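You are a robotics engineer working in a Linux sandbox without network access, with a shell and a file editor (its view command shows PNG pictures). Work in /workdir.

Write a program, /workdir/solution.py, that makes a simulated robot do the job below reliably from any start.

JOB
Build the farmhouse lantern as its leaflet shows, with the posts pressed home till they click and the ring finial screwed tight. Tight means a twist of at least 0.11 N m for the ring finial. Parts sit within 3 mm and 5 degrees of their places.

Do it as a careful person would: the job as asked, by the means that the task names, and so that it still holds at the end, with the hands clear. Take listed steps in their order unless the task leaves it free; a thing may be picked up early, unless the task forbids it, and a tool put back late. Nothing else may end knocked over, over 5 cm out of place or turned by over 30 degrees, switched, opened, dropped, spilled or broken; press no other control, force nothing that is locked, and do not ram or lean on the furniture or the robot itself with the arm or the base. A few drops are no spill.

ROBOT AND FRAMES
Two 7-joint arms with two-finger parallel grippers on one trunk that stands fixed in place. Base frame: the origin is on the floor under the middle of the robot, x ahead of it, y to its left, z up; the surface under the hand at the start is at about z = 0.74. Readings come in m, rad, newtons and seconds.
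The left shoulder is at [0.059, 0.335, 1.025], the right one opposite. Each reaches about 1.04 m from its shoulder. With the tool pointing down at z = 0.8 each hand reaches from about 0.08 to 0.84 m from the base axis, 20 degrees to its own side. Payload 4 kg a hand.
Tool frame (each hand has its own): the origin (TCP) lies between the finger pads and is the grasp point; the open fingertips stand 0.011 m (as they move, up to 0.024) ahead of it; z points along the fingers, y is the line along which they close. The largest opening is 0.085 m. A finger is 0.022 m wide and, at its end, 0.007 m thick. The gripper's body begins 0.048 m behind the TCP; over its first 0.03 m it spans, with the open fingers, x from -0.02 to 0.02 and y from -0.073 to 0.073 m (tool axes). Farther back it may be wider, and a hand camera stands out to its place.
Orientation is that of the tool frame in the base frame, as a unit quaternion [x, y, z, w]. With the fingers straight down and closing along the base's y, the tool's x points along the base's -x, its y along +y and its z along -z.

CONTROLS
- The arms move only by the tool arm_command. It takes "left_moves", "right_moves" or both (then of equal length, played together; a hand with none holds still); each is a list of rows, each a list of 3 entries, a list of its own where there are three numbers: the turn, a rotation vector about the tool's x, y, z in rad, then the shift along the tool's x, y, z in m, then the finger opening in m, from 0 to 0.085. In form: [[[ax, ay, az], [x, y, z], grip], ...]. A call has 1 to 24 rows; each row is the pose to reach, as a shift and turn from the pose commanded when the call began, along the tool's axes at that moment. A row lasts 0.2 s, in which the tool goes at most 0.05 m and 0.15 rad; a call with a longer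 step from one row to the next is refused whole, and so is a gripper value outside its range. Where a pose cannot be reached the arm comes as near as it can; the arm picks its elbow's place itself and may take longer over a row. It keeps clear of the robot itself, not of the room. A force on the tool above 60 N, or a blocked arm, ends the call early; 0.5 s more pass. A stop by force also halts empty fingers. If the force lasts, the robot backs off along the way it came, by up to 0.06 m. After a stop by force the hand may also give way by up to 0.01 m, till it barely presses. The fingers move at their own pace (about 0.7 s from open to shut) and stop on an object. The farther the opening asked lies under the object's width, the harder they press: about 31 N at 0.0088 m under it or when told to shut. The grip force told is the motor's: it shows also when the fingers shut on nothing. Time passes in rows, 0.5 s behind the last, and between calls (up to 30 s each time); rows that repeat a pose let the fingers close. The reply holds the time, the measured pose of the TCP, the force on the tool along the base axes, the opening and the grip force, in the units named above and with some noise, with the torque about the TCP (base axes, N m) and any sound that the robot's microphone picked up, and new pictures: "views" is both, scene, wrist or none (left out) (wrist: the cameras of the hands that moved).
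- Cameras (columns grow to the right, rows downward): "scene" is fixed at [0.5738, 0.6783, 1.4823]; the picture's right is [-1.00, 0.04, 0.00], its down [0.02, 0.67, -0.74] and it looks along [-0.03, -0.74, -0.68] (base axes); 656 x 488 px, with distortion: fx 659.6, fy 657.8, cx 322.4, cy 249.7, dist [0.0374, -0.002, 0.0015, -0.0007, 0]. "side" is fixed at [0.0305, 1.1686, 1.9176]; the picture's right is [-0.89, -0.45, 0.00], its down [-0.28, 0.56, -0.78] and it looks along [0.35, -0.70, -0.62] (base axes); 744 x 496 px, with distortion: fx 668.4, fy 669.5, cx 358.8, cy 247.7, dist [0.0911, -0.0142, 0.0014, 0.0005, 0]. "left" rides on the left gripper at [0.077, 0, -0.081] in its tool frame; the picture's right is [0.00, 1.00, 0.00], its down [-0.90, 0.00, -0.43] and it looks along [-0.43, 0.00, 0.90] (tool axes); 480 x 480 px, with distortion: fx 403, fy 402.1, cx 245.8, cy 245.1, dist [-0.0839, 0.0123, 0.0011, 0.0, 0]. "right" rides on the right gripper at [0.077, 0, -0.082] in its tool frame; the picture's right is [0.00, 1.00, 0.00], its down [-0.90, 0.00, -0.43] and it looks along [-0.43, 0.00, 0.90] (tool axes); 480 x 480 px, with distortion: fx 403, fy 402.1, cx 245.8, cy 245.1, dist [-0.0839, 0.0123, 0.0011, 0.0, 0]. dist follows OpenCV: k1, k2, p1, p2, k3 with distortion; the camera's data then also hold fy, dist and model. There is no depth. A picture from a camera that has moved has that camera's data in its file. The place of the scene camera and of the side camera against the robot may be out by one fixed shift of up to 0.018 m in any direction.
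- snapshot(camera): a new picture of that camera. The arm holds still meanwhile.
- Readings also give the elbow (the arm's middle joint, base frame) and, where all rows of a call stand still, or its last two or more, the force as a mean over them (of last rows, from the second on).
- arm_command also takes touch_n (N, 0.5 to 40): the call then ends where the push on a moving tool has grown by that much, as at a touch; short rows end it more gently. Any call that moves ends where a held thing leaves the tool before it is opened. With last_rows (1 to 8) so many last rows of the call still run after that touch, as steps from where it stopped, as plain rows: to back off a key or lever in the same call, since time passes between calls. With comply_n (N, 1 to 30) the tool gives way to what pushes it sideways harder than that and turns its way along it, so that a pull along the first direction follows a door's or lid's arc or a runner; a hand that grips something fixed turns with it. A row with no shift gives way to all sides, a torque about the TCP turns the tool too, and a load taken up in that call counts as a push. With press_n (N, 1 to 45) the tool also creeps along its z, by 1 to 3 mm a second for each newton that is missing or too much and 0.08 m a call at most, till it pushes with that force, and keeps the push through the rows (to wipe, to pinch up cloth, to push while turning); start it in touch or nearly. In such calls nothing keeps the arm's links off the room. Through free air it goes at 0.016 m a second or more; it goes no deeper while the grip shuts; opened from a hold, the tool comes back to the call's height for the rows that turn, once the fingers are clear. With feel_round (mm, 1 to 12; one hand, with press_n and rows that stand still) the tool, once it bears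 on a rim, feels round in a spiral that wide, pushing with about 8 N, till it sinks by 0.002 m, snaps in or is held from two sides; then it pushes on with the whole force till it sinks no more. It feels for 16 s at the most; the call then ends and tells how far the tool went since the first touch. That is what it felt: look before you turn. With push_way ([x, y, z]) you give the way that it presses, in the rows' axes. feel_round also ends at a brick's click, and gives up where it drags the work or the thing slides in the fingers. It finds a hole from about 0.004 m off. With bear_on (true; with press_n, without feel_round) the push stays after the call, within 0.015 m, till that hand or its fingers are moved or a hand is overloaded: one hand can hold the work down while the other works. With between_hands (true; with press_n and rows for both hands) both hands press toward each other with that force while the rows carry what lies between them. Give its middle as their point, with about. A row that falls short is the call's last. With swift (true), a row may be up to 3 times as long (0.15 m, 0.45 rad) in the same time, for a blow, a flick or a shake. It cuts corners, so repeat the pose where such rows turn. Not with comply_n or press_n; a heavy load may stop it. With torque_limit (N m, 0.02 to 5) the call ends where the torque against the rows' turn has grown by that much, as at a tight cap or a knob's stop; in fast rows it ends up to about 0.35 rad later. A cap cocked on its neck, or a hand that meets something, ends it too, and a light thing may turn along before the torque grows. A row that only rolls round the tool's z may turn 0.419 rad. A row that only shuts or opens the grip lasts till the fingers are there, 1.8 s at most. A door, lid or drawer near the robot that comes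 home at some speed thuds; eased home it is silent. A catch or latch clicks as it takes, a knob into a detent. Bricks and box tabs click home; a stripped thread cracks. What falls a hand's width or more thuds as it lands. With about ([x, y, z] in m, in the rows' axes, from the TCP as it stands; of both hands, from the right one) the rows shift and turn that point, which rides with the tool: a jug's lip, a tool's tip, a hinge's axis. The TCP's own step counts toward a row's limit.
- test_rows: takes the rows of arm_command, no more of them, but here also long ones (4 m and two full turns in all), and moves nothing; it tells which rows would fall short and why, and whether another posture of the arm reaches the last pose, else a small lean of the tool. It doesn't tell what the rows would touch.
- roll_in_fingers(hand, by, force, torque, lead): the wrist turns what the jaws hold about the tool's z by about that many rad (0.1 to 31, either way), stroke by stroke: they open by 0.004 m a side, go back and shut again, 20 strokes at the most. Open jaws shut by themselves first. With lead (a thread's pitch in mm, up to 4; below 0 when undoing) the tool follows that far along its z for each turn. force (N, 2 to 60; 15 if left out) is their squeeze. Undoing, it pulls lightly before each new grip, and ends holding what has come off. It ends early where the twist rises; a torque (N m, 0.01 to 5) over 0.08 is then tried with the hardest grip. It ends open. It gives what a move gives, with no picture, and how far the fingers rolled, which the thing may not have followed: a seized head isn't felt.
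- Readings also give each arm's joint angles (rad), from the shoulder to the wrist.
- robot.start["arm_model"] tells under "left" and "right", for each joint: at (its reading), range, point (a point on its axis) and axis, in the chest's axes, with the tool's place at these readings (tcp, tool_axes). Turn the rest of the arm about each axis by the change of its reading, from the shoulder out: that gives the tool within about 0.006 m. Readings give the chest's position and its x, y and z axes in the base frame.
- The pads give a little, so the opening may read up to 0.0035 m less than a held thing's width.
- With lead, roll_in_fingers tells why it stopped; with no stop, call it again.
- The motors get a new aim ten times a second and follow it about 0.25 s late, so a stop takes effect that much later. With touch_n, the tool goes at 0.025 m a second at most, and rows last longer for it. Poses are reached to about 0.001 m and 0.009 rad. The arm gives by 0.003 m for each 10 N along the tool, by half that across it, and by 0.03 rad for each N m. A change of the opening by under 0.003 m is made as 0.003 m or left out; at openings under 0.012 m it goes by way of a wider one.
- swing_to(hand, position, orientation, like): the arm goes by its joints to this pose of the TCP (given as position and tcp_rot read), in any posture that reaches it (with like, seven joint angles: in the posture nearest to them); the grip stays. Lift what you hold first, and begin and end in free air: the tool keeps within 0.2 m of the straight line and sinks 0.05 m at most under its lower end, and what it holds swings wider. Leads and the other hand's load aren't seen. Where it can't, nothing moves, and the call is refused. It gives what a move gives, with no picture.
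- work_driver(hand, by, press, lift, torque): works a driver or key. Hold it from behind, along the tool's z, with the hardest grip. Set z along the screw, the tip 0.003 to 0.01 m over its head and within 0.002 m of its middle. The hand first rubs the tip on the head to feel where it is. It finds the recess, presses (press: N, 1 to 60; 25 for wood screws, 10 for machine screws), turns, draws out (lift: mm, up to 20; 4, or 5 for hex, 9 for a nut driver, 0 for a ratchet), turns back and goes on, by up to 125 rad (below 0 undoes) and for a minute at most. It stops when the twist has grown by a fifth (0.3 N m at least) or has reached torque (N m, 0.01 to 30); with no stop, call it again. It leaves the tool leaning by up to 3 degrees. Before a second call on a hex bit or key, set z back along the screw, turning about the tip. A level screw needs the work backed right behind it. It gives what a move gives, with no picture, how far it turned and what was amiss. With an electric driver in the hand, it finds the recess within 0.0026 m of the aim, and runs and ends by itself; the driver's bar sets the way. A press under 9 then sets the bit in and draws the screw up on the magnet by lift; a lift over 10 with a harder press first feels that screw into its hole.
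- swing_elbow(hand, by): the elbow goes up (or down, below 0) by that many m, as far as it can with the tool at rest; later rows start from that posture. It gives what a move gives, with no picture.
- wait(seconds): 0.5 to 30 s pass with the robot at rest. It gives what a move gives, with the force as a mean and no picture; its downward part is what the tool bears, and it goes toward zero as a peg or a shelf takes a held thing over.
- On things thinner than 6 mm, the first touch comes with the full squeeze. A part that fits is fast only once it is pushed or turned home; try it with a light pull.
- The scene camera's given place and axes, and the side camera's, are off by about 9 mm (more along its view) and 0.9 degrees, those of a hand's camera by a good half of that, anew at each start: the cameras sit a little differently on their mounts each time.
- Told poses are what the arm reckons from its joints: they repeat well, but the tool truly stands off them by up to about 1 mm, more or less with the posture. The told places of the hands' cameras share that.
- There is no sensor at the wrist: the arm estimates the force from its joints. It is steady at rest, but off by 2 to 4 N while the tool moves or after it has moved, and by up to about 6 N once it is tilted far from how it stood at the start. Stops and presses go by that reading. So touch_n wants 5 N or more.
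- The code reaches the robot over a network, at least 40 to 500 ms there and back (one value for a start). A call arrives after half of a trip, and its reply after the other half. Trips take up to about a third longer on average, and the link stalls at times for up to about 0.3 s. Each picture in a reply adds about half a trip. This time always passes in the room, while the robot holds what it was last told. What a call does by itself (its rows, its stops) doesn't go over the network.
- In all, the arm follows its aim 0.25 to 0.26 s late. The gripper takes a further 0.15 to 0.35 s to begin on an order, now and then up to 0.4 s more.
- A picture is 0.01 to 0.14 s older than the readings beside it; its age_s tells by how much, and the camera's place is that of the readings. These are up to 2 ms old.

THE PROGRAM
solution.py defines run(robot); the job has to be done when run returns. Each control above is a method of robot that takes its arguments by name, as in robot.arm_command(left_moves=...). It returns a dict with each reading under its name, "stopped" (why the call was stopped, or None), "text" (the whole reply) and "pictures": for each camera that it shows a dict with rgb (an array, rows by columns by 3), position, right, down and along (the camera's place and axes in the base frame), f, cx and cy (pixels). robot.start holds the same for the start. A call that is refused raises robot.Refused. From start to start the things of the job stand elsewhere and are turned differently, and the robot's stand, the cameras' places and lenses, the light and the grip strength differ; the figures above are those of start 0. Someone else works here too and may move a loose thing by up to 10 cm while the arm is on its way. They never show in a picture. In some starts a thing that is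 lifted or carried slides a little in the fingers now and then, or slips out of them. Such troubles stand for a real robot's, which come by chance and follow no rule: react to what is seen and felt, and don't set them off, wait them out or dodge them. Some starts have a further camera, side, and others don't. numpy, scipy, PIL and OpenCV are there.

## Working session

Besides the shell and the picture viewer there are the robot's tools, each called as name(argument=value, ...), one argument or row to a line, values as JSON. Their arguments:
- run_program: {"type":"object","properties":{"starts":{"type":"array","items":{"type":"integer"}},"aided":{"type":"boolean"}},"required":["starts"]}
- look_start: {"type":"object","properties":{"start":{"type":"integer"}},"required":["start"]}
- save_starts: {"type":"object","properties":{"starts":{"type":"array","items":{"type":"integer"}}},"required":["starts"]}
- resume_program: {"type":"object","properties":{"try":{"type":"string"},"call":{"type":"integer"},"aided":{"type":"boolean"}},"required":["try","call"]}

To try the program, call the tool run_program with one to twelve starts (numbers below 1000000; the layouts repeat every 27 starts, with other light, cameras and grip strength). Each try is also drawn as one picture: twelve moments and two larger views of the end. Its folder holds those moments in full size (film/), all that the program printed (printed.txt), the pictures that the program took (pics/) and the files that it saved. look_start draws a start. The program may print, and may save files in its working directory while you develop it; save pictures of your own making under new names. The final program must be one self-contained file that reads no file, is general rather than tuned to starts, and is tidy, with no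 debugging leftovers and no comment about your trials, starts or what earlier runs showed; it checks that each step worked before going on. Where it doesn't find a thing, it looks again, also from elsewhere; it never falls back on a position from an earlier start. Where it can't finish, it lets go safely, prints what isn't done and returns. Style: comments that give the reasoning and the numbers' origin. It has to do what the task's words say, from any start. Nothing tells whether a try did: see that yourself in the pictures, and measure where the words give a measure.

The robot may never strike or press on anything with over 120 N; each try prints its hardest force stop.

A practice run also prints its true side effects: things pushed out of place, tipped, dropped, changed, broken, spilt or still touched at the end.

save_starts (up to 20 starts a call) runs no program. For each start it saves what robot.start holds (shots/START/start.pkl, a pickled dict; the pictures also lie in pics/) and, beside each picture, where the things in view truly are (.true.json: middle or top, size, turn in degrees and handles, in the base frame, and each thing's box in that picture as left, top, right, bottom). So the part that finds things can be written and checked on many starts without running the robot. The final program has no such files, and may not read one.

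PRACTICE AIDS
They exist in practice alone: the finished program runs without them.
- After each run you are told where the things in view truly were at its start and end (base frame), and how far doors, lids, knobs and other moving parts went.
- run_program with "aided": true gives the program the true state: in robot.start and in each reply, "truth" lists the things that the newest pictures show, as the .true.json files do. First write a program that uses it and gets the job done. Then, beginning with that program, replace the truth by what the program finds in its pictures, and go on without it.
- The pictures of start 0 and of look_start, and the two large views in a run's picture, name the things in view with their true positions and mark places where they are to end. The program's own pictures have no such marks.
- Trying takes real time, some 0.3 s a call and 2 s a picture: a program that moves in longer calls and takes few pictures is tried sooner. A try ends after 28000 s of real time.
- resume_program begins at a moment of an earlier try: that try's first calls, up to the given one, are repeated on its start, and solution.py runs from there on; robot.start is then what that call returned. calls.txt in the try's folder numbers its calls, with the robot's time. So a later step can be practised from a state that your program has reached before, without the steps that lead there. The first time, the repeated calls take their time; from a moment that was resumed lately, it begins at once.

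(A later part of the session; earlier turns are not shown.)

```bash
cd /workdir && cat src/a_geom.py src/b_view.py
```

```text
"""Builds the farmhouse lantern in the leaflet's order: candle holder, wreath, candle, four posts
(each pressed till it clicks), four panels, top frame, roof, disc and ring finial.

Only the hands' cameras are used; they are calibrated on the base, and the parts are found by
fitting models of them to the pictures. One hand takes a part and holds it over its seat, the
other looks on from the side, and both pictures together measure the one against the other.
Each step ends with a check by eye, ear or feel. After a mishap the table is surveyed anew and
the step is tried again.
"""
import heapq
from collections import namedtuple
from contextlib import suppress
from functools import cached_property, lru_cache
from itertools import islice, product as product_of

import cv2
import numpy as np
from scipy.ndimage import uniform_filter
from scipy.spatial import ConvexHull
from scipy.spatial.transform import Rotation

MM = 0.001
DEG = np.pi / 180
X, Y, Z = np.eye(3)


class Mishap(Exception):
    """A step went wrong in a way that a fresh look and another try may mend."""


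class Askew(Mishap):
    """Seen from near, a part lies otherwise than the grasp was planned for. Nothing else is amiss."""


class NoWay(Mishap):
    """An arm can't get to where it was to go. Nothing else is amiss."""


# ------------------------------------------------------------------------------------------
# Rigid motions, as 4 x 4 matrices
# ------------------------------------------------------------------------------------------

def norm(v):
    return np.linalg.norm(v, axis=-1)


def unit(v):
    v = np.asarray(v, float)
    return v / np.maximum(norm(v), 1e-12)[..., None]


def pose(axes=None, place=(0, 0, 0)):
    T = np.eye(4)
    if axes is not None:
        T[:3, :3] = axes
    T[:3, 3] = place
    return T


def shift(*by):
    return pose(place=by[0] if len(by) == 1 else by)


def turn(rotation_vector):
    return pose(cv2.Rodrigues(np.asarray(rotation_vector, float))[0])


def turn_about(point, rotation_vector):
    return shift(point) @ turn(rotation_vector) @ shift(-np.asarray(point))


def inv(T):
    return pose(T[:3, :3].T, -T[:3, :3].T @ T[:3, 3])


def apply(T, points):
    return np.asarray(points, float) @ T[:3, :3].T + T[:3, 3]


def rotvec(T):
    return Rotation.from_matrix(T[:3, :3]).as_rotvec()


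def to_six(T):
    return np.r_[rotvec(T), T[:3, 3]]


def from_six(v):
    return shift(v[3:]) @ turn(v[:3])


def apart(A, B):
    """The distance and the angle between two poses."""
    return norm(A[:3, 3] - B[:3, 3]), norm(rotvec(inv(A) @ B))


def between(A, B, share):
    return A @ from_six(to_six(inv(A) @ B) * share)


def angle_between(a, b):
    return float(np.arctan2(norm(np.cross(a, b)), np.dot(a, b)))


def swing(a, b):
    """The shortest turn that takes direction a to direction b."""
    axis = np.cross(a, b)
    if norm(axis) < 1e-9:
        axis = np.cross(a, X if abs(unit(a)[0]) < 0.9 else Y)
    return turn(unit(axis) * angle_between(a, b))


def wrap(angle, period=2 * np.pi):
    return (angle + period / 2) % period - period / 2


def heading(v):
    return np.arctan2(v[..., 1], v[..., 0])


def level(angle):
    """The horizontal unit vector with this heading."""
    return np.array([np.cos(angle), np.sin(angle), 0.0])


def upright(place, yaw=0.0):
    return shift(place) @ turn(Z * yaw)


def raised(T, by):
    return shift(0, 0, by) @ T


def backed(T, by):
    """A tool pose, drawn back along its fingers."""
    return T @ shift(0, 0, -by)


def tilt_of(T):
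    return angle_between(T[:3, 2], Z)


def yaw_of(T):
    return heading((swing(T[:3, 2], Z) @ T)[:3, 0])


# ------------------------------------------------------------------------------------------
# Shapes: sampled edges (to compare with pictures) and convex solids (to hide and to hit)
# ------------------------------------------------------------------------------------------

def rectangle(half_x, half_y, z, x=0.0, y=0.0):
    return np.array([[x + a * half_x, y + b * half_y, z] for a, b in ((1, -1), (1, 1), (-1, 1), (-1, -1))])


def circle(radius, z, x=0.0, y=0.0, count=None):
    count = count or (48 if radius > 15 else 16)
    a = np.arange(count) * 2 * np.pi / count
    return np.c_[x + radius * np.cos(a), y + radius * np.sin(a), np.full(count, float(z))]


def box(half_x, half_y, low, high, x=0.0, y=0.0):
    return np.vstack([rectangle(half_x, half_y, low, x, y), rectangle(half_x, half_y, high, x, y)])


class Solid:
    """The convex hull of some points (mm), kept as planes (m): normals @ p <= offsets inside."""

    def __init__(self, *points):
        points = np.vstack(points) * MM
        hull = ConvexHull(points)
        planes = np.unique(np.round(hull.equations, 6), axis=0)
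        self.corners, self.triangles = points[hull.vertices], points[hull.simplices]
        self.normals, self.offsets = planes[:, :3], -planes[:, 3]
        self.middle = self.corners.mean(0)
        self.radius = norm(self.corners - self.middle).max()

    @cached_property
    def points(self):
        """Its middle and points along its edges. Of two solids that overlap, one has some in the other."""
        spacing = max(3 * MM, self.radius / 12)
        a, b = self.triangles.reshape(-1, 3), np.roll(self.triangles, 1, 1).reshape(-1, 3)
        shares = np.linspace(0, 1, int(2 * self.radius / spacing) + 2)[:, None, None]
        points = (a + shares * (b - a)).reshape(-1, 3)
        return np.vstack([self.middle, self.corners, points[np.unique(np.round(points / spacing), axis=0, return_index=True)[1]]])

    def distance(self, points):
        """Below zero inside; outside never more than the true distance."""
        return (points @ self.normals.T - self.offsets).max(-1)

    def hides(self, eye, points, grow):
        """Which points lie behind this solid, grown by a margin, as seen from the eye."""
        rays = points - eye
        lengths = norm(rays)
        towards = self.middle - eye
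        near = towards @ towards - np.maximum(rays @ towards / lengths, 0) ** 2 < (self.radius + 2 * abs(grow)) ** 2
        hidden = np.zeros(len(points), bool)
        if near.any():
            rate = rays[near] @ self.normals.T
            room = self.offsets + grow - self.normals @ eye
            at = room / np.where(np.abs(rate) < 1e-12, 1e-12, rate)
            enter = np.where(rate < 0, at, 0.0).max(1)
            leave = np.where(rate >= 0, at, np.inf).min(1)
            hidden[near] = (enter < leave) & (enter < 1 - 3 * max(grow, 0) / lengths[near])
        return hidden


class Shape:
    """Built from measures in mm. Every edge sample knows the normals of its two faces, which
    tell from any side whether it is an outline, a crease or hidden. Of what is added while
    dark is set only the outline counts, since black faces barely differ. A leafy shape is
    matched to the green in a picture, smoothed over the size of its leaves."""

    def __init__(self, dark=False, leaves=0.0, spacing=2.0):
        self.dark, self.leaves, self.spacing = dark, leaves * MM, spacing
        self.solids = []
        self.samples = np.zeros((0, 14))  # place, direction, two normals, sharp, dark

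    @cached_property
    def corners(self):
        return np.vstack([solid.corners for solid in self.solids])

    @cached_property
    def middle(self):
        return (self.corners.min(0) + self.corners.max(0)) / 2

    def edge(self, a, b, face, other_face, sharp=True):
        a, b = np.asarray(a, float), np.asarray(b, float)
        count = max(1, round(norm(b - a) / self.spacing))
        points = a + (np.arange(count)[:, None] + 0.5) / count * (b - a)
        rest = np.r_[unit(b - a), unit(face), unit(other_face), sharp and not self.dark, self.dark]
        self.samples = np.vstack([self.samples, np.c_[points * MM, np.tile(rest, (count, 1))]])

    def solid(self, *corners):
        self.solids.append(Solid(*corners))

    def loft(self, low, high, draw="low high sides", hole=False, solid=True, below=None, above=None):
        """The wall between two loops that run anticlockwise. below and above are the loops that
        the surface goes on to, where it doesn't end in a flat cap."""
        def walls(a, b):
            return unit(np.cross(np.roll(a + b, -1, 0) - a - b, b - a)) * (-1 if hole else 1)

        axis = unit(np.cross(low - low.mean(0), np.roll(low, -1, 0) - low.mean(0)).sum(0))
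        wall = walls(low, high)
        under = np.tile(-axis, (len(low), 1)) if below is None else walls(below, low)
        over = np.tile(axis, (len(low), 1)) if above is None else walls(high, above)
        for i in range(len(low)):
            j = (i + 1) % len(low)
            if "low" in draw:
                self.edge(low[i], low[j], wall[i], under[i])
            if "high" in draw:
                self.edge(high[i], high[j], wall[i], over[i])
            if "sides" in draw:
                self.edge(low[j], high[j], wall[i], wall[j], sharp=wall[i] @ wall[j] < 0.85)
        if solid and not hole:
            step = max(1, len(low) // 24)
            self.solid(low[::step], high[::step])

    def torus(self, radius, tube, where, count):
        """A ring round the z axis of where (whose place is in mm). Leaves stand off by a quarter of their size."""
        def surface(tube, many):
            return [apply(where, circle(radius + tube * np.cos(a), tube * np.sin(a), count=count))
                    for a in np.linspace(0, 2 * np.pi, many, endpoint=False)]

        loops = surface(tube + self.leaves / MM / 4, 24)
        for k, loop in enumerate(loops):
            ahead = np.roll(loop, -1, 0) - loop
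            faces = unit(np.cross(ahead, loop - loops[k - 1])), unit(np.cross(ahead, loops[(k + 1) % 24] - loop))
            rows = np.c_[(loop + ahead / 2) * MM, unit(ahead), faces[0], faces[1], np.zeros(count), np.full(count, self.dark)]
            self.samples = np.vstack([self.samples, rows])
        step = count // 12
        for i in range(0, count, step):
            self.solid(*[loop[[i, (i + step) % count]] for loop in surface(tube, 8)])


class Body:
    """Solids at a pose, and how much further off than usual the hands keep from them."""

    def __init__(self, solids, T, padding=0.0):
        self.solids, self.T, self.padding = solids, T, padding


class Room:
    """Bodies, made ready for asking how near something comes to them."""

    def __init__(self, bodies):
        self.items = [(solid, inv(body.T), body.padding) for body in bodies for solid in body.solids]
        self.normals = np.vstack([solid.normals @ back[:3, :3] for solid, back, _ in self.items])
        self.offsets = np.concatenate([solid.offsets - solid.normals @ back[:3, 3] + padding for solid, back, padding in self.items])
        self.firsts = np.cumsum([0] + [len(solid.offsets) for solid, _, _ in self.items[:-1]])

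    def distances(self, points):
        return np.maximum.reduceat(points @ self.normals.T - self.offsets, self.firsts, axis=1)

    def gap(self, solids, T, enough):
        """The least distance of these solids from the room, or enough if it is more."""
        rough = self.distances(apply(T, [s.middle for s in solids])) - np.array([[s.radius] for s in solids])
        least = enough
        for i, k in sorted(np.argwhere(rough < enough), key=lambda pair: rough[tuple(pair)]):
            if rough[i, k] >= least or least < 0:
                break
            other, back, padding = self.items[k]
            M = back @ T
            close = min(other.distance(apply(M, solids[i].points)).min(), solids[i].distance(apply(inv(M), other.points)).min())
            least = min(least, max(close - padding, rough[i, k]))
        return least


# ------------------------------------------------------------------------------------------
# Pictures, and fitting shapes to their edges
# ------------------------------------------------------------------------------------------

class Unknown:
    """A pose to be estimated, with its prior spread about and along its own axes."""

    def __init__(self, T, turn_sigma, shift_sigma):
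        self.T = self.prior = np.array(T, float)
        self.sigma = np.r_[np.broadcast_to(turn_sigma, 3), np.broadcast_to(shift_sigma, 3)]


class Inverse:
    """The inverse of an Unknown, as a link in a chain of poses."""

    def __init__(self, of):
        self.of = of

    @property
    def T(self):
        return inv(self.of.T)


def product(chain):
    T = np.eye(4)
    for link in chain:
        T = T @ (link if isinstance(link, np.ndarray) else link.T)
    return T


def backwards(chain):
    return [inv(k) if isinstance(k, np.ndarray) else k.of if isinstance(k, Inverse) else Inverse(k) for k in chain[::-1]]


def slopes(chain, points, gains, unknowns):
    """How gains . (chain @ points) changes with small turns and shifts of the unknowns."""
    rows = np.zeros((len(points), 6 * len(unknowns)))
    for k, link in enumerate(chain):
        inverted = isinstance(link, Inverse)
        for column, unknown in enumerate(unknowns):
            if unknown is (link.of if inverted else link):
                cut = k if inverted else k + 1
                local = gains @ product(chain[:cut])[:3, :3]
                moved = np.c_[np.cross(apply(product(chain[cut:]), points), local), local]
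                rows[:, 6 * column:6 * column + 6] += -moved if inverted else moved
    return rows


def sample(image, pixels):
    """Bilinear look-up for any array of pixel places."""
    flat = pixels.reshape(-1, 2).astype(np.float32)
    padded = np.pad(flat, ((0, -len(flat) % 1024), (0, 0))).reshape(-1, 1024, 2)
    values = cv2.remap(image, padded, None, cv2.INTER_LINEAR, borderMode=cv2.BORDER_REPLICATE)
    return values.reshape((-1,) + image.shape[2:])[:len(flat)].reshape(pixels.shape[:-1] + image.shape[2:])


class View:
    """One picture. chain is the camera's pose as a product of known and unknown poses; screens
    are the bodies of the robot as they stood when it was taken."""

    def __init__(self, picture, chain, screens=()):
        self.picture, self.chain, self.screens = picture, list(chain), list(screens)
        self.focal = np.array([picture["f"], picture.get("fy", picture["f"])])
        self.centre = np.array([picture["cx"], picture["cy"]])
        self.dist = np.asarray(picture.get("dist", np.zeros(5)), float)
        self.size = np.array(picture["rgb"].shape[1::-1])

    @cached_property
    def image(self):
        return cv2.GaussianBlur(self.picture["rgb"].astype(np.float32), (0, 0), 0.6)

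    @cached_property
    def colours(self):
        return colours(self.image)

    @property
    def T(self):
        return product(self.chain)

    def pixels(self, points):
        """Camera frame to pixels, by OpenCV's lens model. What is behind or far aside lands far out."""
        p = np.clip(points[..., :2] / np.maximum(points[..., 2:], 1e-3), -1.5, 1.5)
        x, y = p[..., 0], p[..., 1]
        k1, k2, p1, p2, k3 = self.dist
        r2 = x * x + y * y
        radial = 1 + r2 * (k1 + r2 * (k2 + r2 * k3))
        bent = np.stack([x * radial + 2 * p1 * x * y + p2 * (r2 + 2 * x * x),
                         y * radial + p1 * (r2 + 2 * y * y) + 2 * p2 * x * y], -1)
        return bent * self.focal + self.centre

    def project(self, points):
        return self.pixels(apply(inv(self.T), points))

    def inside(self, pixels, border=3):
        return ((pixels > border) & (pixels < self.size - 1 - border)).all(-1)

    def on_plane(self, pixels, z):
        """The points at height z that these pixels look at."""
        K = np.array([[self.focal[0], 0, self.centre[0]], [0, self.focal[1], self.centre[1]], [0, 0, 1]])
        flat = cv2.undistortPoints(np.asarray(pixels, float).reshape(-1, 1, 2), K, self.dist)[:, 0]
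        T = self.T
        rays = np.c_[flat, np.ones(len(flat))] @ T[:3, :3].T
        return T[:3, 3] + rays * ((z - T[2, 3]) / np.minimum(rays[:, 2], -1e-3))[:, None]

    def hidden(self, points, bodies):
        """Which of these points (base frame) lie behind the robot or one of the bodies."""
        eye = self.T[:3, 3]
        hidden = np.zeros(len(points), bool)
        for body in self.screens + list(bodies):
            back = inv(body.T)
            local, lens = apply(back, points), apply(back, eye)
            for solid in body.solids:
                if solid.distance(lens) > 3 * MM:
                    hidden |= solid.hides(lens, local, 0.8 * MM)
        return hidden


class Sight:
    """One shape in one view. chain leads from the shape's frame to the camera's; others are
    the bodies that may stand in front of it."""

    FAINT = 2.5  # grey levels per pixel; the grain alone gives up to about 2

    def __init__(self, view, shape, chain, others=()):
        self.view, self.shape, self.chain, self.others = view, shape, chain, others
        self.grain = max(1.0, shape.leaves * view.focal[0] / max(product(chain)[2, 3], 0.05))   # pixels that count as one
        self.choose()

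    @cached_property
    def image(self):
        if not self.shape.leaves:
            return self.view.image
        return cv2.GaussianBlur(40 * (1 - self.view.colours["green"]), (0, 0), 0.4 * self.grain)[..., None]

    def choose(self):
        """Keep the edge samples that can be seen from the camera."""
        M = product(self.chain)
        eye = inv(M)[:3, 3]
        s = self.shape.samples
        towards = unit(eye - s[:, :3])
        first, second = (s[:, 6:9] * towards).sum(1), (s[:, 9:12] * towards).sum(1)
        # A crease beside a face that is seen nearly edge-on merges with that face's far edge.
        keep = ((first > 0) != (second > 0)) | ((s[:, 12] > 0) & (np.minimum(first, second) > 0.08))
        s = s[keep & (np.abs((s[:, 3:6] * towards).sum(1)) < 0.998)]
        s = s[self.view.inside(self.view.pixels(apply(M, s[:, :3])))]
        if len(s):
            for solid in self.shape.solids:
                s = s[~solid.hides(eye, s[:, :3], -0.25 * MM)]
            s = s[~self.view.hidden(apply(self.view.T @ M, s[:, :3]), self.others)]
        self.samples = s

    def lay_out(self):
        """Pixels of the samples, their outward normals in the picture, and how many pixels a
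        sample moves along that normal for a step in the camera's frame."""
        M, s = product(self.chain), self.samples
        points = apply(M, s[:, :3])
        self.at = self.view.pixels(points)
        slope = np.stack([self.view.pixels(points + 1e-5 * axis) - self.at for axis in np.eye(3)], -1) / 1e-5
        along = np.einsum("nij,nj->ni", slope, s[:, 3:6] @ M[:3, :3].T)
        normal = unit(along[:, ::-1] * [1, -1])
        gain = np.einsum("ni,nij->nj", normal, slope)
        sign = np.where((gain * ((s[:, 6:9] + s[:, 9:12]) @ M[:3, :3].T)).sum(1) < 0, -1.0, 1.0)[:, None]
        self.normal, self.gain = normal * sign * self.grain, gain * sign / self.grain
        # Samples closer than two pixels tell the same thing, so they share one vote.
        self.vote = np.minimum(norm(along) * self.shape.spacing * MM / (2 * self.grain), 1.0)

    def measure(self, reach):
        """For each sample, how far along its normal the picture's edge lies, and how clear that is."""
        self.lay_out()
        steps = np.arange(-reach - 1.5, reach + 1.6, 0.5)
        line = self.at[:, None] + steps[:, None] * self.normal[:, None]
        beside = (self.normal[:, ::-1] * [1, -1])[:, None]
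        profile = sum(sample(self.image, line + k * beside) for k in (-1, 0, 1)) / 3
        change = profile[:, 2:] - profile[:, :-2]
        strength = np.sqrt((change ** 2).mean(-1))
        strength[(self.samples[:, 13:] > 0) & (change.sum(-1) < 0)] = 0
        before, here, after = strength[:, :-2], strength[:, 1:-1], strength[:, 2:]
        peak = (here >= before) & (here > after) & (here > self.FAINT)
        offset = steps[2:-2] + 0.25 * (before - after) / np.minimum(before - 2 * here + after, -1e-6) * peak
        merit = peak * np.sqrt(here) * np.exp(-0.5 * (offset / (0.7 * reach)) ** 2)
        best = np.arange(len(merit)), merit.argmax(1)
        self.offset = offset[best]
        self.clear = np.where(merit[best] > 0, np.clip(here[best] / 12, 0, 1), 0.0)

    def matched(self, within):
        """The votes of the samples that lie on an edge, and the votes of all that should show."""
        if not len(self.samples):
            return 0.0, 0.0
        self.measure(within + 1)
        return float(self.vote @ ((np.abs(self.offset) < within) & (self.clear > 0.25))), float(self.vote.sum())


def agreement(sights, within=1.2):
    """The share of the expected edges that the pictures show; a mere glimpse counts for little."""
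    hits, total = np.sum([(0.0, 0.0)] + [sight.matched(within) for sight in sights], 0)
    return hits / (total + 8)


def unknowns_of(sights):
    links = [link.of if isinstance(link, Inverse) else link for sight in sights for link in sight.chain]
    return list({id(link): link for link in links if isinstance(link, Unknown)}.values())


def fit(sights, reaches=(8, 6, 4, 3, 2, 2, 1.5)):
    """Move the unknown poses till the shapes' edges lie on the pictures' edges: robust least
    squares, with the search narrowing from round to round. One edge is found to about 0.15 px,
    but its samples all err alike; counting 1 px for each keeps the priors at their due weight."""
    unknowns = unknowns_of(sights)
    prior = np.concatenate([u.sigma for u in unknowns]) ** -2
    for number, reach in enumerate(reaches):
        if number in (2, 5):
            for sight in sights:
                sight.choose()
        seen = [sight for sight in sights if len(sight.samples)]
        if not seen:
            return
        for sight in seen:
            sight.measure(reach)
        J = np.vstack([slopes(sight.chain, sight.samples[:, :3], sight.gain, unknowns) for sight in seen])
        offsets = np.concatenate([sight.offset for sight in seen])
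        weights = np.concatenate([sight.clear * sight.vote for sight in seen])
        away = np.concatenate([to_six(inv(u.prior) @ u.T) for u in unknowns])
        step = np.zeros(len(prior))
        for scale in (0.8, 0.5, 0.3, 0.25):
            robust = weights / (1 + ((offsets - J @ step) / (scale * reach)) ** 2) ** 2
            step = np.linalg.solve(J.T @ (J * robust[:, None]) + np.diag(prior), J.T @ (robust * offsets) - prior * away)
        for k, u in enumerate(unknowns):
            u.T = u.T @ from_six(step[6 * k:6 * k + 6])


def doubt(sights, chain, points):
    """How well these sights can tell points at the end of chain (worst sigma; z counts by half)."""
    unknowns = unknowns_of(sights)
    H = np.diag(np.concatenate([u.sigma for u in unknowns]) ** -2)
    for sight in sights:
        if len(sight.samples):
            sight.lay_out()
            J = slopes(sight.chain, sight.samples[:, :3], sight.gain, unknowns)
            H += J.T @ (J * sight.vote[:, None])
    J = slopes(chain, np.repeat(points, 3, 0), np.tile([X, Y, Z / 2], (len(points), 1)), unknowns)
    return float(np.sqrt(np.diag(J @ np.linalg.solve(H, J.T)).max()))
```

```bash
cd /workdir && cat src/c_parts.py
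```

```text
# ------------------------------------------------------------------------------------------
# The kit. All measures are in mm, taken from close pictures of the parts and from the jaws.
# ------------------------------------------------------------------------------------------

PITCH = 52.0          # sockets, dowels and panels lie this far from the lantern's axis
POST_LENGTH = 130.0   # from shoulder to top, without tenon and dowel
CHIMNEY_TOP = 65.3    # above the roof's lip
DISC_SEAT = 66.1      # the disc's underside is rounded off, and stands that much higher
STUD_TOP = 83.0
CORNERS = [(a * PITCH, b * PITCH) for a in (1, -1) for b in (1, -1)]


def base_shape():
    """Origin: the middle of the top face."""
    s = Shape()
    s.loft(rectangle(68, 68, -24), rectangle(68, 68, 0), "high")
    s.loft(circle(27.8, -12), circle(27.8, 0), "high", hole=True)
    for x, y in CORNERS:
        s.loft(rectangle(6.4, 6.4, -12, x, y), rectangle(6.4, 6.4, 0, x, y), "high", hole=True)
    return s


def holder_shape():
    """Both edges of the rim count, or a fit would take the outer one for the inner one."""
    s = Shape(dark=True)
    s.loft(circle(27, 0), circle(27, 26), "low sides")
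    s.dark = False
    s.loft(circle(27, 0), circle(27, 26), "high", solid=False)
    s.loft(circle(24, 4), circle(24, 26), "high", hole=True)
    return s


def wreath_shape():
    s = Shape(dark=True, leaves=4)
    s.torus(37, 8, shift(0, 0, 8), 96)
    return s


def candle_shape():
    s = Shape()
    s.loft(circle(23.4, 0), circle(23.4, 78))
    return s


def post_shape():
    """Origin: the shoulder over the tenon. Each side has a groove 7.2 wide and 4 deep."""
    s = Shape()
    side = np.array([[10, -10, 0], [10, -3.6, 0], [6, -3.6, 0], [6, 3.6, 0], [10, 3.6, 0]])
    loop = np.vstack([apply(turn(Z * k * np.pi / 2), side) for k in range(4)])
    s.loft(loop, loop + Z * POST_LENGTH, solid=False)
    for x, y, _ in rectangle(6.8, 6.8, 0):
        s.solid(box(3.2, 3.2, 0, POST_LENGTH, x, y))
    s.solid(box(6, 6, 0, POST_LENGTH))
    s.loft(rectangle(5.5, 5.5, -11), rectangle(6, 6, 0), "low sides")
    s.loft(circle(4, POST_LENGTH), circle(4, POST_LENGTH + 8), "sides")
    s.solid(circle(4, POST_LENGTH + 8, count=8), circle(2.5, POST_LENGTH + 11, count=8))
    return s


def panel_shape():
    """Origin: the middle of the lower edge; x is across. Bars 10.5 x 6, diagonals 7 x 4. Its ends are alike."""
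    s = Shape(dark=True)
    half = np.array([(0, 43.5, 0), (0, 45.5, 2), (0, 45.5, 127), (0, 43.5, 129)])
    outline = np.vstack([half, half[::-1] * (1, -1, 1)])
    s.loft(outline - 3 * X, outline + 3 * X, solid=False)
    for sign in (1, -1):
        for window in ([(-31, -54), (31, -54), (0, -6.4)], [(35, -47.3), (35, 47.3), (4.2, 0)]):
            loop = np.array([(0, sign * y, 64.5 + sign * z) for y, z in window])
            for i, depth in enumerate((3, 2, 2)):
                a, b = loop[i], loop[(i + 1) % 3]
                for face in (X, -X):
                    s.edge(a + depth * face, b + depth * face, np.cross(X, b - a), face)
        s.solid(box(3, 5, 2, 129, 0, sign * 40.5))
        s.solid(box(3, 43.5, 59.5 + sign * 59.5, 69.5 + sign * 59.5))
        s.solid([(x, sign * y, 64.5 + y * 54.5 / 35.5 + z) for x in (2, -2) for y in (35.5, -35.5) for z in (6.4, -6.4)])
    return s


def frame_shape():
    s = Shape()
    s.loft(rectangle(68, 68, 0), rectangle(68, 68, 12), solid=False)
    s.loft(rectangle(40, 40, 0), rectangle(40, 40, 12), "high", hole=True)
    for x, y in CORNERS:
        s.loft(circle(4.55, 0, x, y), circle(4.55, 12, x, y), "high", hole=True)
    for side in (54, -54):
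        s.solid(box(68, 14, 0, 12, 0, side))
        s.solid(box(14, 68, 0, 12, side, 0))
    return s


def roof_shape():
    """Origin: the middle of the lip's underside."""
    s = Shape(dark=True)
    eave, verge, neck = rectangle(56, 56, 8), rectangle(56, 56, 11.5), rectangle(16, 16, 42)
    s.loft(rectangle(38.7, 38.7, 0), rectangle(38.7, 38.7, 8), "low sides")
    s.loft(eave, verge, "low sides", above=neck)
    s.loft(verge, neck, "low sides", below=eave)
    s.loft(neck, rectangle(16, 16, CHIMNEY_TOP), "high sides")
    s.dark = False
    s.loft(circle(3, CHIMNEY_TOP), circle(3, STUD_TOP - 1), "sides")
    return s


def disc_shape():
    s = Shape()
    s.loft(circle(25, 1), circle(25, 8.5), above=circle(23.5, 10))
    s.loft(circle(25, 8.5), circle(23.5, 10), "high", below=circle(25, 1))
    s.loft(circle(3.5, 0), circle(3.5, 10), "high", hole=True)
    return s


def finial_shape():
    """Origin: the middle of the foot's underside; the ring lies in the x-z plane."""
    s = Shape(dark=True)
    s.torus(18, 3.3, shift(0, 0, 32.3) @ turn(X * np.pi / 2), 48)
    s.loft(circle(11, 0, count=48), circle(8, 13.5, count=48))
    return s


def post_marks():
    """What tells a post's top from its foot: the dowel is thinner than the tenon."""
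    s = Shape(spacing=0.5)
    s.loft(rectangle(5.5, 5.5, -11), rectangle(6, 6, 0), "sides")
    s.loft(circle(4, POST_LENGTH), circle(4, POST_LENGTH + 8), "sides")
    s.solid(box(10, 10, 0, POST_LENGTH))
    return s


def candle_marks():
    """The wick."""
    s = Shape(spacing=0.5)
    s.loft(circle(0.8, 80.5, count=12), circle(0.8, 86, count=12), "sides")
    s.solid(circle(23.4, 0, count=24), circle(23.4, 78, count=24))
    return s


def fingertip(opening):
    """How far the fingertips stand ahead of the TCP: they swing on links 57 mm long."""
    return (24 - 57 + np.sqrt(57 ** 2 - (opening / MM / 2 - 6) ** 2)) * MM


class Grasp:
    """T is the tool's pose in the part's frame; cost is how much less sure it is than the best."""

    def __init__(self, T, width, cost):
        self.T, self.width, self.cost = T, width, cost


def pinch(point, closing, width, bites, leans, approach=-Z, cost=0.0):
    """Grasps that shut along closing on a point, with the fingertips so far beyond it (the first
    of the bites is best), and the hand leaning about that line by these degrees, either way."""
    grasps = []
    for way in (closing, -closing):
        square = pose(np.c_[np.cross(way, approach), way, approach], np.array(point) * MM)
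        for lean in sorted({sign * lean for lean in leans for sign in (1, -1)}):
            for rank, bite in enumerate(bites):
                T = square @ turn(Y * lean * DEG) @ shift(0, 0, bite * MM - fingertip(width * MM))
                grasps.append(Grasp(T, width * MM, cost + 0.5 * rank + (lean / 25) ** 2))
    return grasps


def nip(point, closing, width, bites, leans, approach, cost):
    """As pinch, for something flat on the board and a hand that leans far: only one corner of the
    22 mm wide pads gets down to it, so the bite counts to that corner."""
    grasps = []
    for lean, (rank, bite), sign in product_of(np.array(leans) * DEG, enumerate(bites), (1, -1)):
        corner = (bite * np.tan(lean) - min(bite / max(np.tan(lean), 1e-6), 22 * np.cos(lean))) / 2
        leant = shift(sign * corner * MM, 0, bite * MM) @ turn(Y * sign * lean) @ shift(sign * 11 * MM, 0, -fingertip(width * MM))
        grasps += [Grasp(pose(np.c_[np.cross(way, approach), way, approach], np.array(point) * MM) @ leant, width * MM, cost + 0.5 * rank + 2 * lean)
                   for way in (closing, -closing) if lean or sign > 0]
    return grasps


class Kind:
    """What is known of one sort of part beforehand.
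    turns:   how many turns about its z leave it the same (0: it is round)
    rests:   the directions in it that can point down when it lies still, the proper one first
    grasps:  those in which it can be set into the lantern
    lifts:   further grasps, for when it has fallen over
    entry:   how far above its seat it first meets the lantern
    feet:    the points that meet the lantern first
    early:   how far above its seat the way straight down ends
    play:    how far it can sit off the middle of its seat
    cant:    by how many degrees it can lean there, which helps an arm at full stretch
    marks:   the details that tell its ends apart, if they look alike from afar"""

    def __init__(self, name, shape, colour, turns, rests, grasps=(), lifts=(), entry=0.0, feet=((0, 0, 0),), early=0.0,
                 play=0.5, cant=3.0, marks=None):
        self.name, self.shape, self.colour, self.turns, self.marks = name, shape, colour, turns, marks
        self.grasps, self.lifts = list(grasps), list(lifts) + list(grasps)
        self.rests = [swing(unit(down), -Z) for down in rests]
        self.entry, self.feet, self.early, self.play = entry * MM, np.array(feet) * MM, early * MM, play * MM
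        self.cant = cant * DEG
        self.spins = np.array([turn(Z * 2 * np.pi * k / (turns or 24)) for k in range(turns or 24)])

    @property
    def on_board(self):
        """Lots of ways to leave it on the bare board, the best lot first. What is tall and thin stands
        only in a rack; if the hand can't lay it flat, it is leant over and let go. What lies is
        easiest to take again if its top points away from the robot."""
        size, yaws = np.ptp(self.shape.corners, axis=0), [turn(Z * yaw * DEG) for yaw in range(0, 360, 30)]
        lying = [yaw @ rest for yaw in yaws for rest in self.rests[1:]]
        lots = [[T for T in lying if unit(T[:2, 2])[0] > 0.4], lying]
        if size[2] < 4 * size.min():
            return [yaws[:12 // (self.turns or 12)]] + [lot for lot in lots if lot]
        return lots + [[yaw @ turn(Y * lean * DEG) for yaw in yaws] for lean in (65, 40)]

    def upended(self, T):
        return T @ turn_about(self.shape.middle, X * np.pi)

    def nearest(self, T, like):
        """The pose that puts the part where T does, turned about its axis to be most like another."""
        yaw = yaw_of(inv(T) @ like)
        return T @ turn(Z * (yaw - wrap(yaw, 2 * np.pi / self.turns) if self.turns else yaw))


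SLIGHT, STEEP, FAR = (0, 7, 14, 22), (0, 7, 14, 22, 30, 40, 50), (15, 30, 45, 60)

BASE = Kind("base", base_shape(), "white", 4, [-Z])
HOLDER = Kind("candle holder", holder_shape(), "black", 0, [-Z, X],
              pinch((0, 0, 21), Y, 54, (5, 3), SLIGHT),
              pinch((0, 0, 13), Y, 54, (8,), STEEP, X) + pinch((0, 0, 5), Y, 54, (4,), STEEP, Z),
              entry=12, play=0.8)
# The finger inside the wreath meets the holder's rim, so the wreath drops the last 12.5 mm.
WREATH = Kind("wreath", wreath_shape(), "green", 0, [-Z],
              pinch((0, 37, 8), Y, 18, (4, 2.5), SLIGHT), entry=16, early=12.5, play=3)
CANDLE = Kind("candle", candle_shape(), "white", 0, [-Z, X],
              pinch((0, 0, 58), Y, 46.7, (16, 10), STEEP),
              pinch((0, 0, 14), Y, 46.7, (10,), SLIGHT, X) + pinch((0, 0, 45), Y, 46.7, (10,), STEEP, X),
              entry=22.5, marks=candle_marks())
# A post that lies close beside something is lifted by an end, or with the hand tipped sideways: it rolls to suit the pads.
BY_SHAFT = [grasp for z in (15, 45, 85, 115) for grasp in nip((0, 0, z), Y, 20, (7,), (0,) + FAR, X, cost=2)]
TIPPED = [grasp for z in (5, 35, 65, 95, 125) for tip in (turn(Z * 12 * DEG), turn(Z * -12 * DEG))
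          for grasp in nip((0, 0, z), apply(tip, Y), 20, (4,), (0, 20), apply(tip, X), cost=4)]
BY_END = [grasp for z, width in ((-13, 11.5), (143, 8)) for grasp in pinch((0, 0, z), Y, width, (4,), (0, 10), X, cost=4)]
POST = Kind("post", post_shape(), "white", 4, [-Z, X],
            pinch((0, 0, 110), Y, 20, (18,), STEEP),
            pinch((0, 0, 45), Y, 20, (7, 4), SLIGHT, X) + pinch((0, 0, 20), Y, 20, (6, 3), SLIGHT, X, cost=1)
            + BY_SHAFT + TIPPED + BY_END,
            entry=11, feet=[(0, 0, -11)], play=0.3, marks=post_marks())
# A panel that lies is lifted by a bar, with one finger in a window; one that is on edge, by the faces of a bar.
BY_BAR = [grasp for point, closing in [((0, 0, z), Z) for z in (5, 124)] + [((0, y, z), Y) for y in (40.5, -40.5) for z in (50, 80)]
          for grasp in nip(point, closing, 10, (2, 1), (0,) + FAR, X, cost=(closing is Z) + 0.5 * (point[2] > 64))]
ON_EDGE = [grasp for point, approach in [((0, 0, 5), Z)] + [((0, 40.5, z), -Y) for z in (15, 55, 110)]
           for grasp in pinch(point, X, 6, (6,), (0, 15, 30, 45), approach, cost=1)]
PANEL = Kind("panel", panel_shape(), "black", 2, [-Z, X],
             pinch((0, 0, 122), X, 6, (14,), STEEP), BY_BAR + ON_EDGE,
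             entry=POST_LENGTH, feet=[(0, 43, 0), (0, -43, 0)])
FRAME = Kind("top frame", frame_shape(), "white", 4, [-Z],
             pinch((0, 54, 7), Y, 28, (3.5, 1.5, 0), SLIGHT + (30,)), nip((0, 54, 6), Y, 28, (4,), FAR, -Z, cost=2),
             entry=11, feet=[(x, y, 0) for x, y in CORNERS])
ROOF = Kind("roof", roof_shape(), "black", 4, [-Z, (0.8, 0, 0.6)],
            pinch((0, 0, 56), Y, 32, (8, 5), STEEP + (65, 80, 95)),
            entry=8, feet=rectangle(38, 38, 0), play=1.2)
DISC = Kind("disc", disc_shape(), "white", 0, [-Z],
            pinch((0, 0, 5), Y, 50, (5, 3, 1.5), SLIGHT), nip((0, 0, 5), Y, 50, (3, 2), FAR, -Z, cost=2),
            entry=STUD_TOP - DISC_SEAT)
# The finial is taken from above by the faces of its ring; where it lies, across the ring, to be
# set on from the side. Lying, it tips by 9 degrees. Its thread begins 1.1 mm inside its foot.
RING = 32.3 * Z
ASTRIDE = pinch(RING, Y, 6.6, (17,), (0,))
OVER_RACK = pinch(RING, Y, 6.6, (13, 11), (0,), cost=1)   # the fingertips stay above a rack that it stands next to
SKEWS = {skew: apply(turn(Y * skew * DEG), X) for skew in (0, 15, -15, 30, -30, 40, -40)}
ACROSS = [grasp for skew, way in SKEWS.items() for grasp in pinch(RING, way, 42.6, (4, 3, 2), (0, 9, 18), Y, cost=1 + abs(skew) / 30)]
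BY_RIM = [grasp for skew, way in SKEWS.items() for grasp in nip(RING, way, 42.6, (4, 3), FAR[1:], Y, cost=2 + abs(skew) / 30)]
# In a tight corner it is lifted by the wire, with one finger in the ring. A whole pad bears on its
# two edges there, and both have to reach 2 mm past the wire's middle, or they squeeze the ring out.
BY_WIRE = [grasp for way in (apply(turn(Y * skew * DEG), Z) for skew in range(-120, 121, 30))
           for grasp in nip(RING + 15.5 * way, way, 11.5, (4, 3, 2.2), (0,), Y, cost=4)
           + nip(RING + 18 * way, way, 7.5, (3.5, 2.2), FAR[1:], Y, cost=4)]
# With the camera on the side of its foot, the hand would meet the roof.
FINIAL = Kind("ring finial", finial_shape(), "black", 2, [-Z, apply(turn(X * 8.8 * DEG), Y)],
              ASTRIDE + OVER_RACK + [grasp for grasp in ACROSS if grasp.T[2, 0] > 0],
              BY_RIM + BY_WIRE + [grasp for grasp in ACROSS if grasp.T[2, 0] < 0],
              entry=1.1, play=0.3, cant=4.5)
```

```bash
cd /workdir && cat src/d_arm.py
```

```text
# ------------------------------------------------------------------------------------------
# The arms
# ------------------------------------------------------------------------------------------

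WIDE_OPEN = 0.085


@lru_cache(maxsize=None)
def finger_solids(opening_mm):
    """Both fingers with their links, pads first, in the tool's frame (from side views of a hand)."""
    half, tip = opening_mm / 2, fingertip(opening_mm * MM) / MM
    knuckle, heel = (half + 7.5, tip - 44.5), (half + 25.5, tip - 51)
    crank = np.array([56.9, -65.2]) + np.array([5.2, -24.4]) * opening_mm / 85

    def link(half_x, side, *joints):
        return Solid([(x, side * (y + dy), z + dz) for x in (half_x, -half_x) for y, z in joints
                      for dy, dz, _ in circle(6, 0, count=6)])

    solids = [Solid(box(11, 3.5, tip - 37.5, tip, 0, side * (half + 3.5))) for side in (1, -1)]
    for side in (1, -1):
        solids += [Solid(box(10.5, 3, tip - 40, tip - 6, 0, side * (half + 10))), link(14, side, knuckle, heel),
                   link(19.5, side, knuckle, (13.2, -77.5)), link(14, side, heel, crank), link(19.5, side, crank, (30, -84))]
    return solids


PALM = [Solid(box(20, 22, -60, -48), box(20, 42, -96, -75)),
        Solid(circle(39, -250, count=12), circle(39, -95, count=12)),
        Solid(box(15, 23, -117, -78, -40)),
        Solid([(x, y, z) for y in (15, -15) for x, z in ((37, -125), (37, -112), (64, -90), (89, -79), (100, -101), (75, -115))]),
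        Solid(box(26, 47, -163, -134, 56))]


def pads_shape():
    """The outlines of the dark pads, 1.5 mm thick, when the fingers are wide open. Their corners are rounded."""
    s, half, tip = Shape(dark=True), WIDE_OPEN / MM / 2, fingertip(WIDE_OPEN) / MM
    for side in (1, -1):
        s.edge((-7, side * half, tip), (7, side * half, tip), -side * Y, Z)
        s.edge((-11, side * half, tip - 5), (-11, side * half, tip - 33), -side * Y, -X)
        s.edge((11, side * (half + 1.5), tip - 5), (11, side * (half + 1.5), tip - 33), X, side * Y)
    return s


PADS = pads_shape()
ROLLING_HAND = [Solid(circle(108, -170, count=16), circle(108, -75, count=16), circle(50, 25, count=16))]


def hand_solids(opening):
    return finger_solids(int(round(opening / MM))) + PALM


def tool_pose(place, yaw, lean):
    """Fingers down, the camera on the side that yaw points to, the fingers tipped that way by lean."""
    return upright(place, yaw) @ turn(X * np.pi) @ turn(Y * lean)


class Arm:
    """The geometry of one arm: a ball joint at the shoulder, an elbow and a ball joint at the
    wrist. The real one has offsets of some mm, which is near enough to choose postures by."""

    GIRTH = 0.05
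    SWIVELS = np.array([0, 25, -20]) * DEG   # the elbow, outward from straight above

    def __init__(self, start, name):
        model = start["arm_model"][name]
        joints = np.array(model["point"] + [model["tcp"]])
        self.side = 1 if name == "left" else -1
        self.shoulder = np.array(start["chest position"]) + [joints[0, 0], joints[0, 1], joints[1, 2]]
        self.upper, self.fore, self.wrist = norm(np.diff(joints[1::2], axis=0))
        # The last 6 mm of the full stretch take the elbow through 15 degrees; it lags there.
        self.reach = self.upper + self.fore - 0.007
        self.limits = np.array(model["range"])[:, 1]
        self.signs = np.array([-1, 1, 1, 1, 1, 1, 1] if name == "left" else [1, 1, -1, 1, -1, 1, -1])
        self.links = [[Solid(circle(self.GIRTH / MM, -40, count=8), circle(self.GIRTH / MM, length / MM + 40, count=8))]
                      for length in (self.upper, self.fore, 0.03)]
        self.shunned = []   # postures that the robot wouldn't swing to, or in which a grasp has failed
        self.misses = []    # tool poses at which a grasp has failed in this step
        # Out of the other hand's way, and above all that can stand on the table.
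        self.parked = self.postures(tool_pose((0.36, self.side * 0.41, 1.1), self.side * 15 * DEG, 10 * DEG)[None, None])[0][0, 0]

    def forward(self, joints):
        """For rows of joint angles: the places of shoulder, elbow and wrist, and the tool's pose."""
        t = np.atleast_2d(joints) * self.signs
        upper = Rotation.from_euler("ZY", t[:, :2])
        fore = upper * Rotation.from_euler("ZY", t[:, 2:4])
        hand = fore * Rotation.from_euler("ZYZ", t[:, 4:] + [0, 0, np.pi])
        elbow = self.shoulder + upper.apply(Z) * self.upper
        wrist = elbow + fore.apply(Z) * self.fore
        tools = np.tile(np.eye(4), (len(t), 1, 1))
        tools[:, :3, :3], tools[:, :3, 3] = hand.as_matrix(), wrist + hand.apply(Z) * self.wrist
        return np.stack([np.broadcast_to(self.shoulder, elbow.shape), elbow, wrist], 1), tools

    def elbow(self, span, swivel):
        """The elbow's place for a place of the wrist, both counted from the shoulder."""
        stretch, along = np.minimum(norm(span), self.reach)[..., None], unit(span)
        ahead = np.minimum((self.upper ** 2 - self.fore ** 2 + stretch ** 2) / (2 * stretch), self.upper)
        above = unit(Z - along * along[..., 2:])
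        outward = np.cross(above, along) * self.side
        return ahead * along + np.sqrt(np.maximum(self.upper ** 2 - ahead ** 2, 0)) * (np.cos(swivel) * above + np.sin(swivel) * outward)

    def backward(self, tools, swivel, flip):
        """Joint angles for tool poses, and how far the wrist is from the shoulder."""
        span = tools[:, :3, 3] - tools[:, :3, 2] * self.wrist - self.shoulder
        elbow = self.elbow(span, swivel)
        back = np.where((elbow[:, :2] * span[:, :2]).sum(1) < 0, -1, 1)
        first = np.c_[heading(elbow * back[:, None]), back * np.arccos(unit(elbow)[:, 2])]
        upper = Rotation.from_euler("ZY", first)
        f = upper.inv().apply(unit(span - elbow))
        second = np.c_[heading(f), np.arccos(np.clip(f[:, 2], -1, 1))]
        M = (upper * Rotation.from_euler("ZY", second)).inv().as_matrix() @ tools[:, :3, :3]
        third = np.c_[heading(M[:, :, 2] * flip), flip * np.arccos(np.clip(M[:, 2, 2], -1, 1)),
                      np.arctan2(-flip * M[:, 2, 1], flip * M[:, 2, 0])]
        return np.c_[first, second, third] * self.signs, norm(span)

    def strain(self, joints, stretch):
        """How awkward postures are. Near a joint's end, at full stretch and where two axes line
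        up, straight moves make the elbow wander off or fall short."""
        q = np.abs(joints)
        cost = ((q[:, 2] / 1.2) ** 2 + (q[:, 4] / 1.8) ** 2 + (q[:, 6] / 2.1) ** 4 + (q[:, 5] / 1.9) ** 8
                + 3 * np.exp(-(q[:, 5] / 0.3) ** 2) + 0.7 * np.exp(-(q[:, 1] / 0.15) ** 2)
                + (np.maximum(stretch - self.reach + 0.04, 0) / 0.028) ** 2
                + sum(1.5 * (np.abs(joints - shunned).max(1) < 0.3) for shunned in self.shunned))
        return np.where((q > self.limits - 0.12).any(1) | (stretch > self.reach + 1e-4), np.inf, cost)

    def postures(self, tools):
        """For rows of tool poses that lie on a short way each: the least awkward joint angles that
        follow the way, and their strain (inf: out of reach)."""
        count, stops = tools.shape[:2]
        ways = [self.backward(tools.reshape(-1, 4, 4), swivel, flip) for swivel in self.SWIVELS for flip in (1, -1)]
        joints = np.array([way[0] for way in ways]).reshape(-1, count, stops, 7)
        costs = np.array([self.strain(*way) for way in ways]).reshape(-1, count, stops).max(2)
        costs = np.where(np.ptp(joints, axis=2).max(2) < 1, costs, np.inf) + np.repeat(np.abs(self.SWIVELS), 2)[:, None]
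        best = costs.argmin(0), np.arange(count)
        return joints[best], costs[best]

    def following(self, tool, joints):
        """The joint angles that a straight move from this posture to a pose nearby ends in, or None."""
        (shoulder, elbow, wrist), = self.forward(joints)[0]
        along = unit(wrist - shoulder)
        above = unit(Z - along * along[2])
        swivel = np.arctan2((elbow - shoulder) @ np.cross(above, along) * self.side, (elbow - shoulder) @ above)
        ways = [self.backward(tool[None], swivel, flip) for flip in (1, -1)]
        q, stretch = min(ways, key=lambda way: norm(way[0][0] - joints))
        return q[0] if np.isfinite(self.strain(q, stretch)[0]) and np.abs(q[0] - joints).max() < 1.2 else None

    def eased(self, tools, pivots, most):
        """Tool poses, leant about points toward the shoulder as far as the arm's reach and the
        wrist's bend ask for."""
        wrists = tools[..., :3, 3] - tools[..., :3, 2] * self.wrist
        span = wrists - self.shoulder
        axis = np.cross(span, wrists - pivots)
        too_far = 1.08 * (norm(span) - self.reach + 0.5 * MM) * norm(span) / np.maximum(norm(axis), 1e-6)
        too_bent = np.arccos((unit(span - self.elbow(span, 0.0)) * tools[..., :3, 2]).sum(-1).clip(-1, 1)) - self.limits[5] + 0.14
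        lean = np.clip(np.maximum(too_far, too_bent), 0, most)
        R = Rotation.from_rotvec((unit(axis) * lean[..., None]).reshape(-1, 3)).as_matrix().reshape(tools.shape[:-2] + (3, 3))
        leant = tools.copy()
        leant[..., :3, 3] -= pivots
        leant[..., :3, :] = R @ leant[..., :3, :]
        leant[..., :3, 3] += pivots
        return leant

    def balls(self, places, tool):
        """Centres of balls that fill the arm from above the shoulder to the hand."""
        stops = np.vstack([places, backed(tool, self.wrist - 0.06)[:3, 3]])
        return np.vstack([np.linspace(a, b, n) for a, b, n in zip(stops, stops[1:], (9, 7, 2))])[2:]

    def limbs(self, joints, tool, opening, padding=0.0):
        """The bodies of the arm and the hand in a posture."""
        stops = np.vstack([self.forward(joints)[0][0], tool[:3, 3]])
        return [Body(hand_solids(opening), tool, padding)] + [
            Body(link, shift(a) @ swing(Z, b - a), padding) for link, a, b in zip(self.links, stops, stops[1:])]


class Robot:
    """The line to the robot: the newest readings, and what the microphone has picked up."""

    def __init__(self, robot):
        self.robot, self.readings, self.clicks = robot, robot.start, 0
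        self.hands = Hand(self, "left"), Hand(self, "right")

    def call(self, control, **arguments):
        try:
            reply = getattr(self.robot, control)(**arguments)
        except self.robot.Refused as refusal:
            raise NoWay(f"{control} was refused: {refusal}") from refusal
        if "left_position" in reply:
            self.readings = reply
        heard = [line for line in reply["text"].splitlines() if line.startswith("heard")]
        self.clicks += any("snap" in line or "click" in line for line in heard)
        return reply


class Hand(Arm):
    """One arm as it stands, with its camera, and the ways to move it."""

    def __init__(self, line, name):
        start = line.readings
        super().__init__(start, name)
        self.line, self.name = line, name
        self.order = WIDE_OPEN
        self.load = None
        self.lens = start["pictures"][name]
        self.told_mount = inv(self.T) @ camera_pose(self.lens)
        self.mount = self.told_mount
        self.note_aim(None)

    def reading(self, what):
        return np.array(self.line.readings[f"{self.name}_{what}"])

    @property
    def T(self):
        return pose(Rotation.from_quat(self.reading("tcp_rot")).as_matrix(), self.reading("position"))

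    @property
    def joints(self):
        return self.reading("joint angles")

    @property
    def opening(self):
        return float(self.reading("opening"))

    @property
    def is_parked(self):
        return apart(self.T, self.forward(self.parked)[1][0])[0] < 20 * MM

    @property
    def other(self):
        return next(hand for hand in self.line.hands if hand is not self)

    def bodies(self, padding=0.0):
        return self.limbs(self.joints, self.T, self.opening, padding)

    def view(self, picture):
        """The camera's axes are told to one more decimal than the tool's, so they give the turn."""
        tool = pose(camera_pose(picture)[:3, :3] @ self.told_mount[:3, :3].T, self.T[:3, 3])
        view = View(picture, [tool, self.mount], [Body(finger_solids(int(round(self.opening / MM))), tool)] + self.other.bodies())
        view.hand = self
        return view

    def aimed(self, target, distance, yaw, lean):
        """The tool pose from which the camera looks straight at a point."""
        T = tool_pose((0, 0, 0), yaw, lean)
        return shift(target - apply(T @ self.mount, distance * Z)) @ T

    def look(self):
        return self.view(self.line.call("snapshot", camera=self.name)["pictures"][self.name])

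    def outcome(self, reply):
        """True if the move ended at the touch or the twist that was asked for; other stops raise."""
        stopped = reply["stopped"] or ""
        if stopped and "asked" not in stopped:
            raise Mishap(stopped)
        if self.load and self.opening < self.load.width - 4.5 * MM:
            raise Mishap(f"the {self.load.kind.name} has slipped out")
        return bool(stopped)

    def play(self, poses, **options):
        """Go through these poses, one a row. True if that ended at a touch or a twist asked for."""
        for first in range(0, len(poses), 24):
            these = poses[first:first + 24]
            steps = [to_six(inv(self.aim) @ T) for T in these]
            rows = [[step[:3].tolist(), step[3:].tolist(), self.order] for step in steps]
            reply = self.line.call("arm_command", **{f"{self.name}_moves": rows}, **options)
            self.note_aim(None if reply["stopped"] or "press_n" in options else these[-1], norm(steps[-1][3:]) > 1 * MM)
            if self.outcome(reply):
                return True
        return False

    def note_aim(self, asked, moved=True):
        """Rows count from the commanded pose, which isn't told. The joints move in steps of 0.1
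        degrees, so each move lands about 0.4 mm off it by chance. Undoing the last such error
        would only add it to the next; the mean over several moves tells the commanded pose."""
        distance, angle = (np.inf, np.inf) if asked is None else apart(asked, self.T)
        if distance > 2 * MM or angle > 0.6 * DEG:
            self.aim, self.landings = self.T, 1
        else:
            self.landings = min(self.landings + moved, 6)
            self.aim = between(asked, self.T, moved / self.landings)

    def glide(self, *stops, step=0.02, turn_step=0.08, **options):
        """Straight lines through these poses, so far and so much round in each row."""
        poses = [self.aim]
        for stop in stops:
            start = poses[-1]
            distance, angle = apart(start, stop)
            count = max(1, int(np.ceil(max(distance / step, angle / turn_step))))
            poses += [between(start, stop, (k + 1) / count) for k in range(count)]
        return self.play(poses[1:], **options)

    @property
    def rolled(self):
        """How far the wrist stands from its middle, turning about the fingers."""
        return self.joints[6] * self.signs[6]

    @property
    def twist(self):
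        """The torque against a clockwise roll."""
        return -self.reading("moment") @ self.T[:3, 2]

    def roll(self, angle, step, **options):
        count = int(np.ceil(abs(angle) / step - 1e-6))
        return self.play([self.aim @ turn(Z * angle * (k + 1) / count) for k in range(count)], **options)

    def press(self, force, rows=6):
        """Push straight down. The push stays until the hand is moved."""
        self.play([self.aim] * rows, press_n=force, push_way=(-self.T[2, :3]).tolist())

    def grip(self, opening):
        if abs(opening - self.order) > 1e-4:
            self.order = float(np.clip(opening, 0.0, WIDE_OPEN))
            self.play([self.aim])

    def stages(self, goal):
        """Postures on the straight way of the joints, so close that the tool bulges by 30 mm at most
        between two. None has a straight wrist, whose two rolls a pose doesn't tell apart."""
        start = self.joints
        for count in range(int(np.abs(goal - start).max() / 0.9) + 1, 9):
            places = self.forward(np.linspace(start, goal, 2 * count + 1))[1][:, :3, 3]
            if norm(places[1::2] - (places[:-1:2] + places[2::2]) / 2).max() < 30 * MM:
                break
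        stops = np.linspace(start, goal, count + 1)[1:-1]
        if start[5] * goal[5] < 0:
            bends = np.copysign(np.maximum(np.abs(stops[:, 5]), 0.15), stops[:, 5])
            stops = start + np.outer(np.clip((bends - start[5]) / (goal[5] - start[5]), 0, 1), goal - start)
        return stops

    def swing_to(self, T, joints):
        """Where a swing would bulge by 90 mm or more, the robot may choose a way of its own, blind to
        the room; so go in stages. True if all of them were made."""
        return all(self.swing(self.forward(stop)[1][0], stop) for stop in self.stages(joints)) and self.swing(T, joints)

    def swing(self, T, joints):
        """The robot refuses a swing that comes near itself. Rows along the same path are never
        refused, but may fall short or end in another posture. True if the swing was made."""
        quaternion = Rotation.from_matrix(T[:3, :3]).as_quat()
        try:
            reply = self.line.call("swing_to", hand=self.name, position=T[:3, 3].tolist(), orientation=quaternion.tolist(), like=joints.tolist())
        except NoWay:
            self.shunned.append(joints)
            for stop in [*self.forward(np.linspace(self.joints, joints, 13)[1:-1])[1], T]:
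                self.glide(stop)
                if apart(self.T, stop)[0] > 10 * MM:
                    break
            return False
        self.note_aim(None)
        self.outcome(reply)
        return True


def camera_pose(picture):
    u, _, v = np.linalg.svd(np.c_[picture["right"], picture["down"], picture["along"]])
    return pose(u @ v, picture["position"])
```

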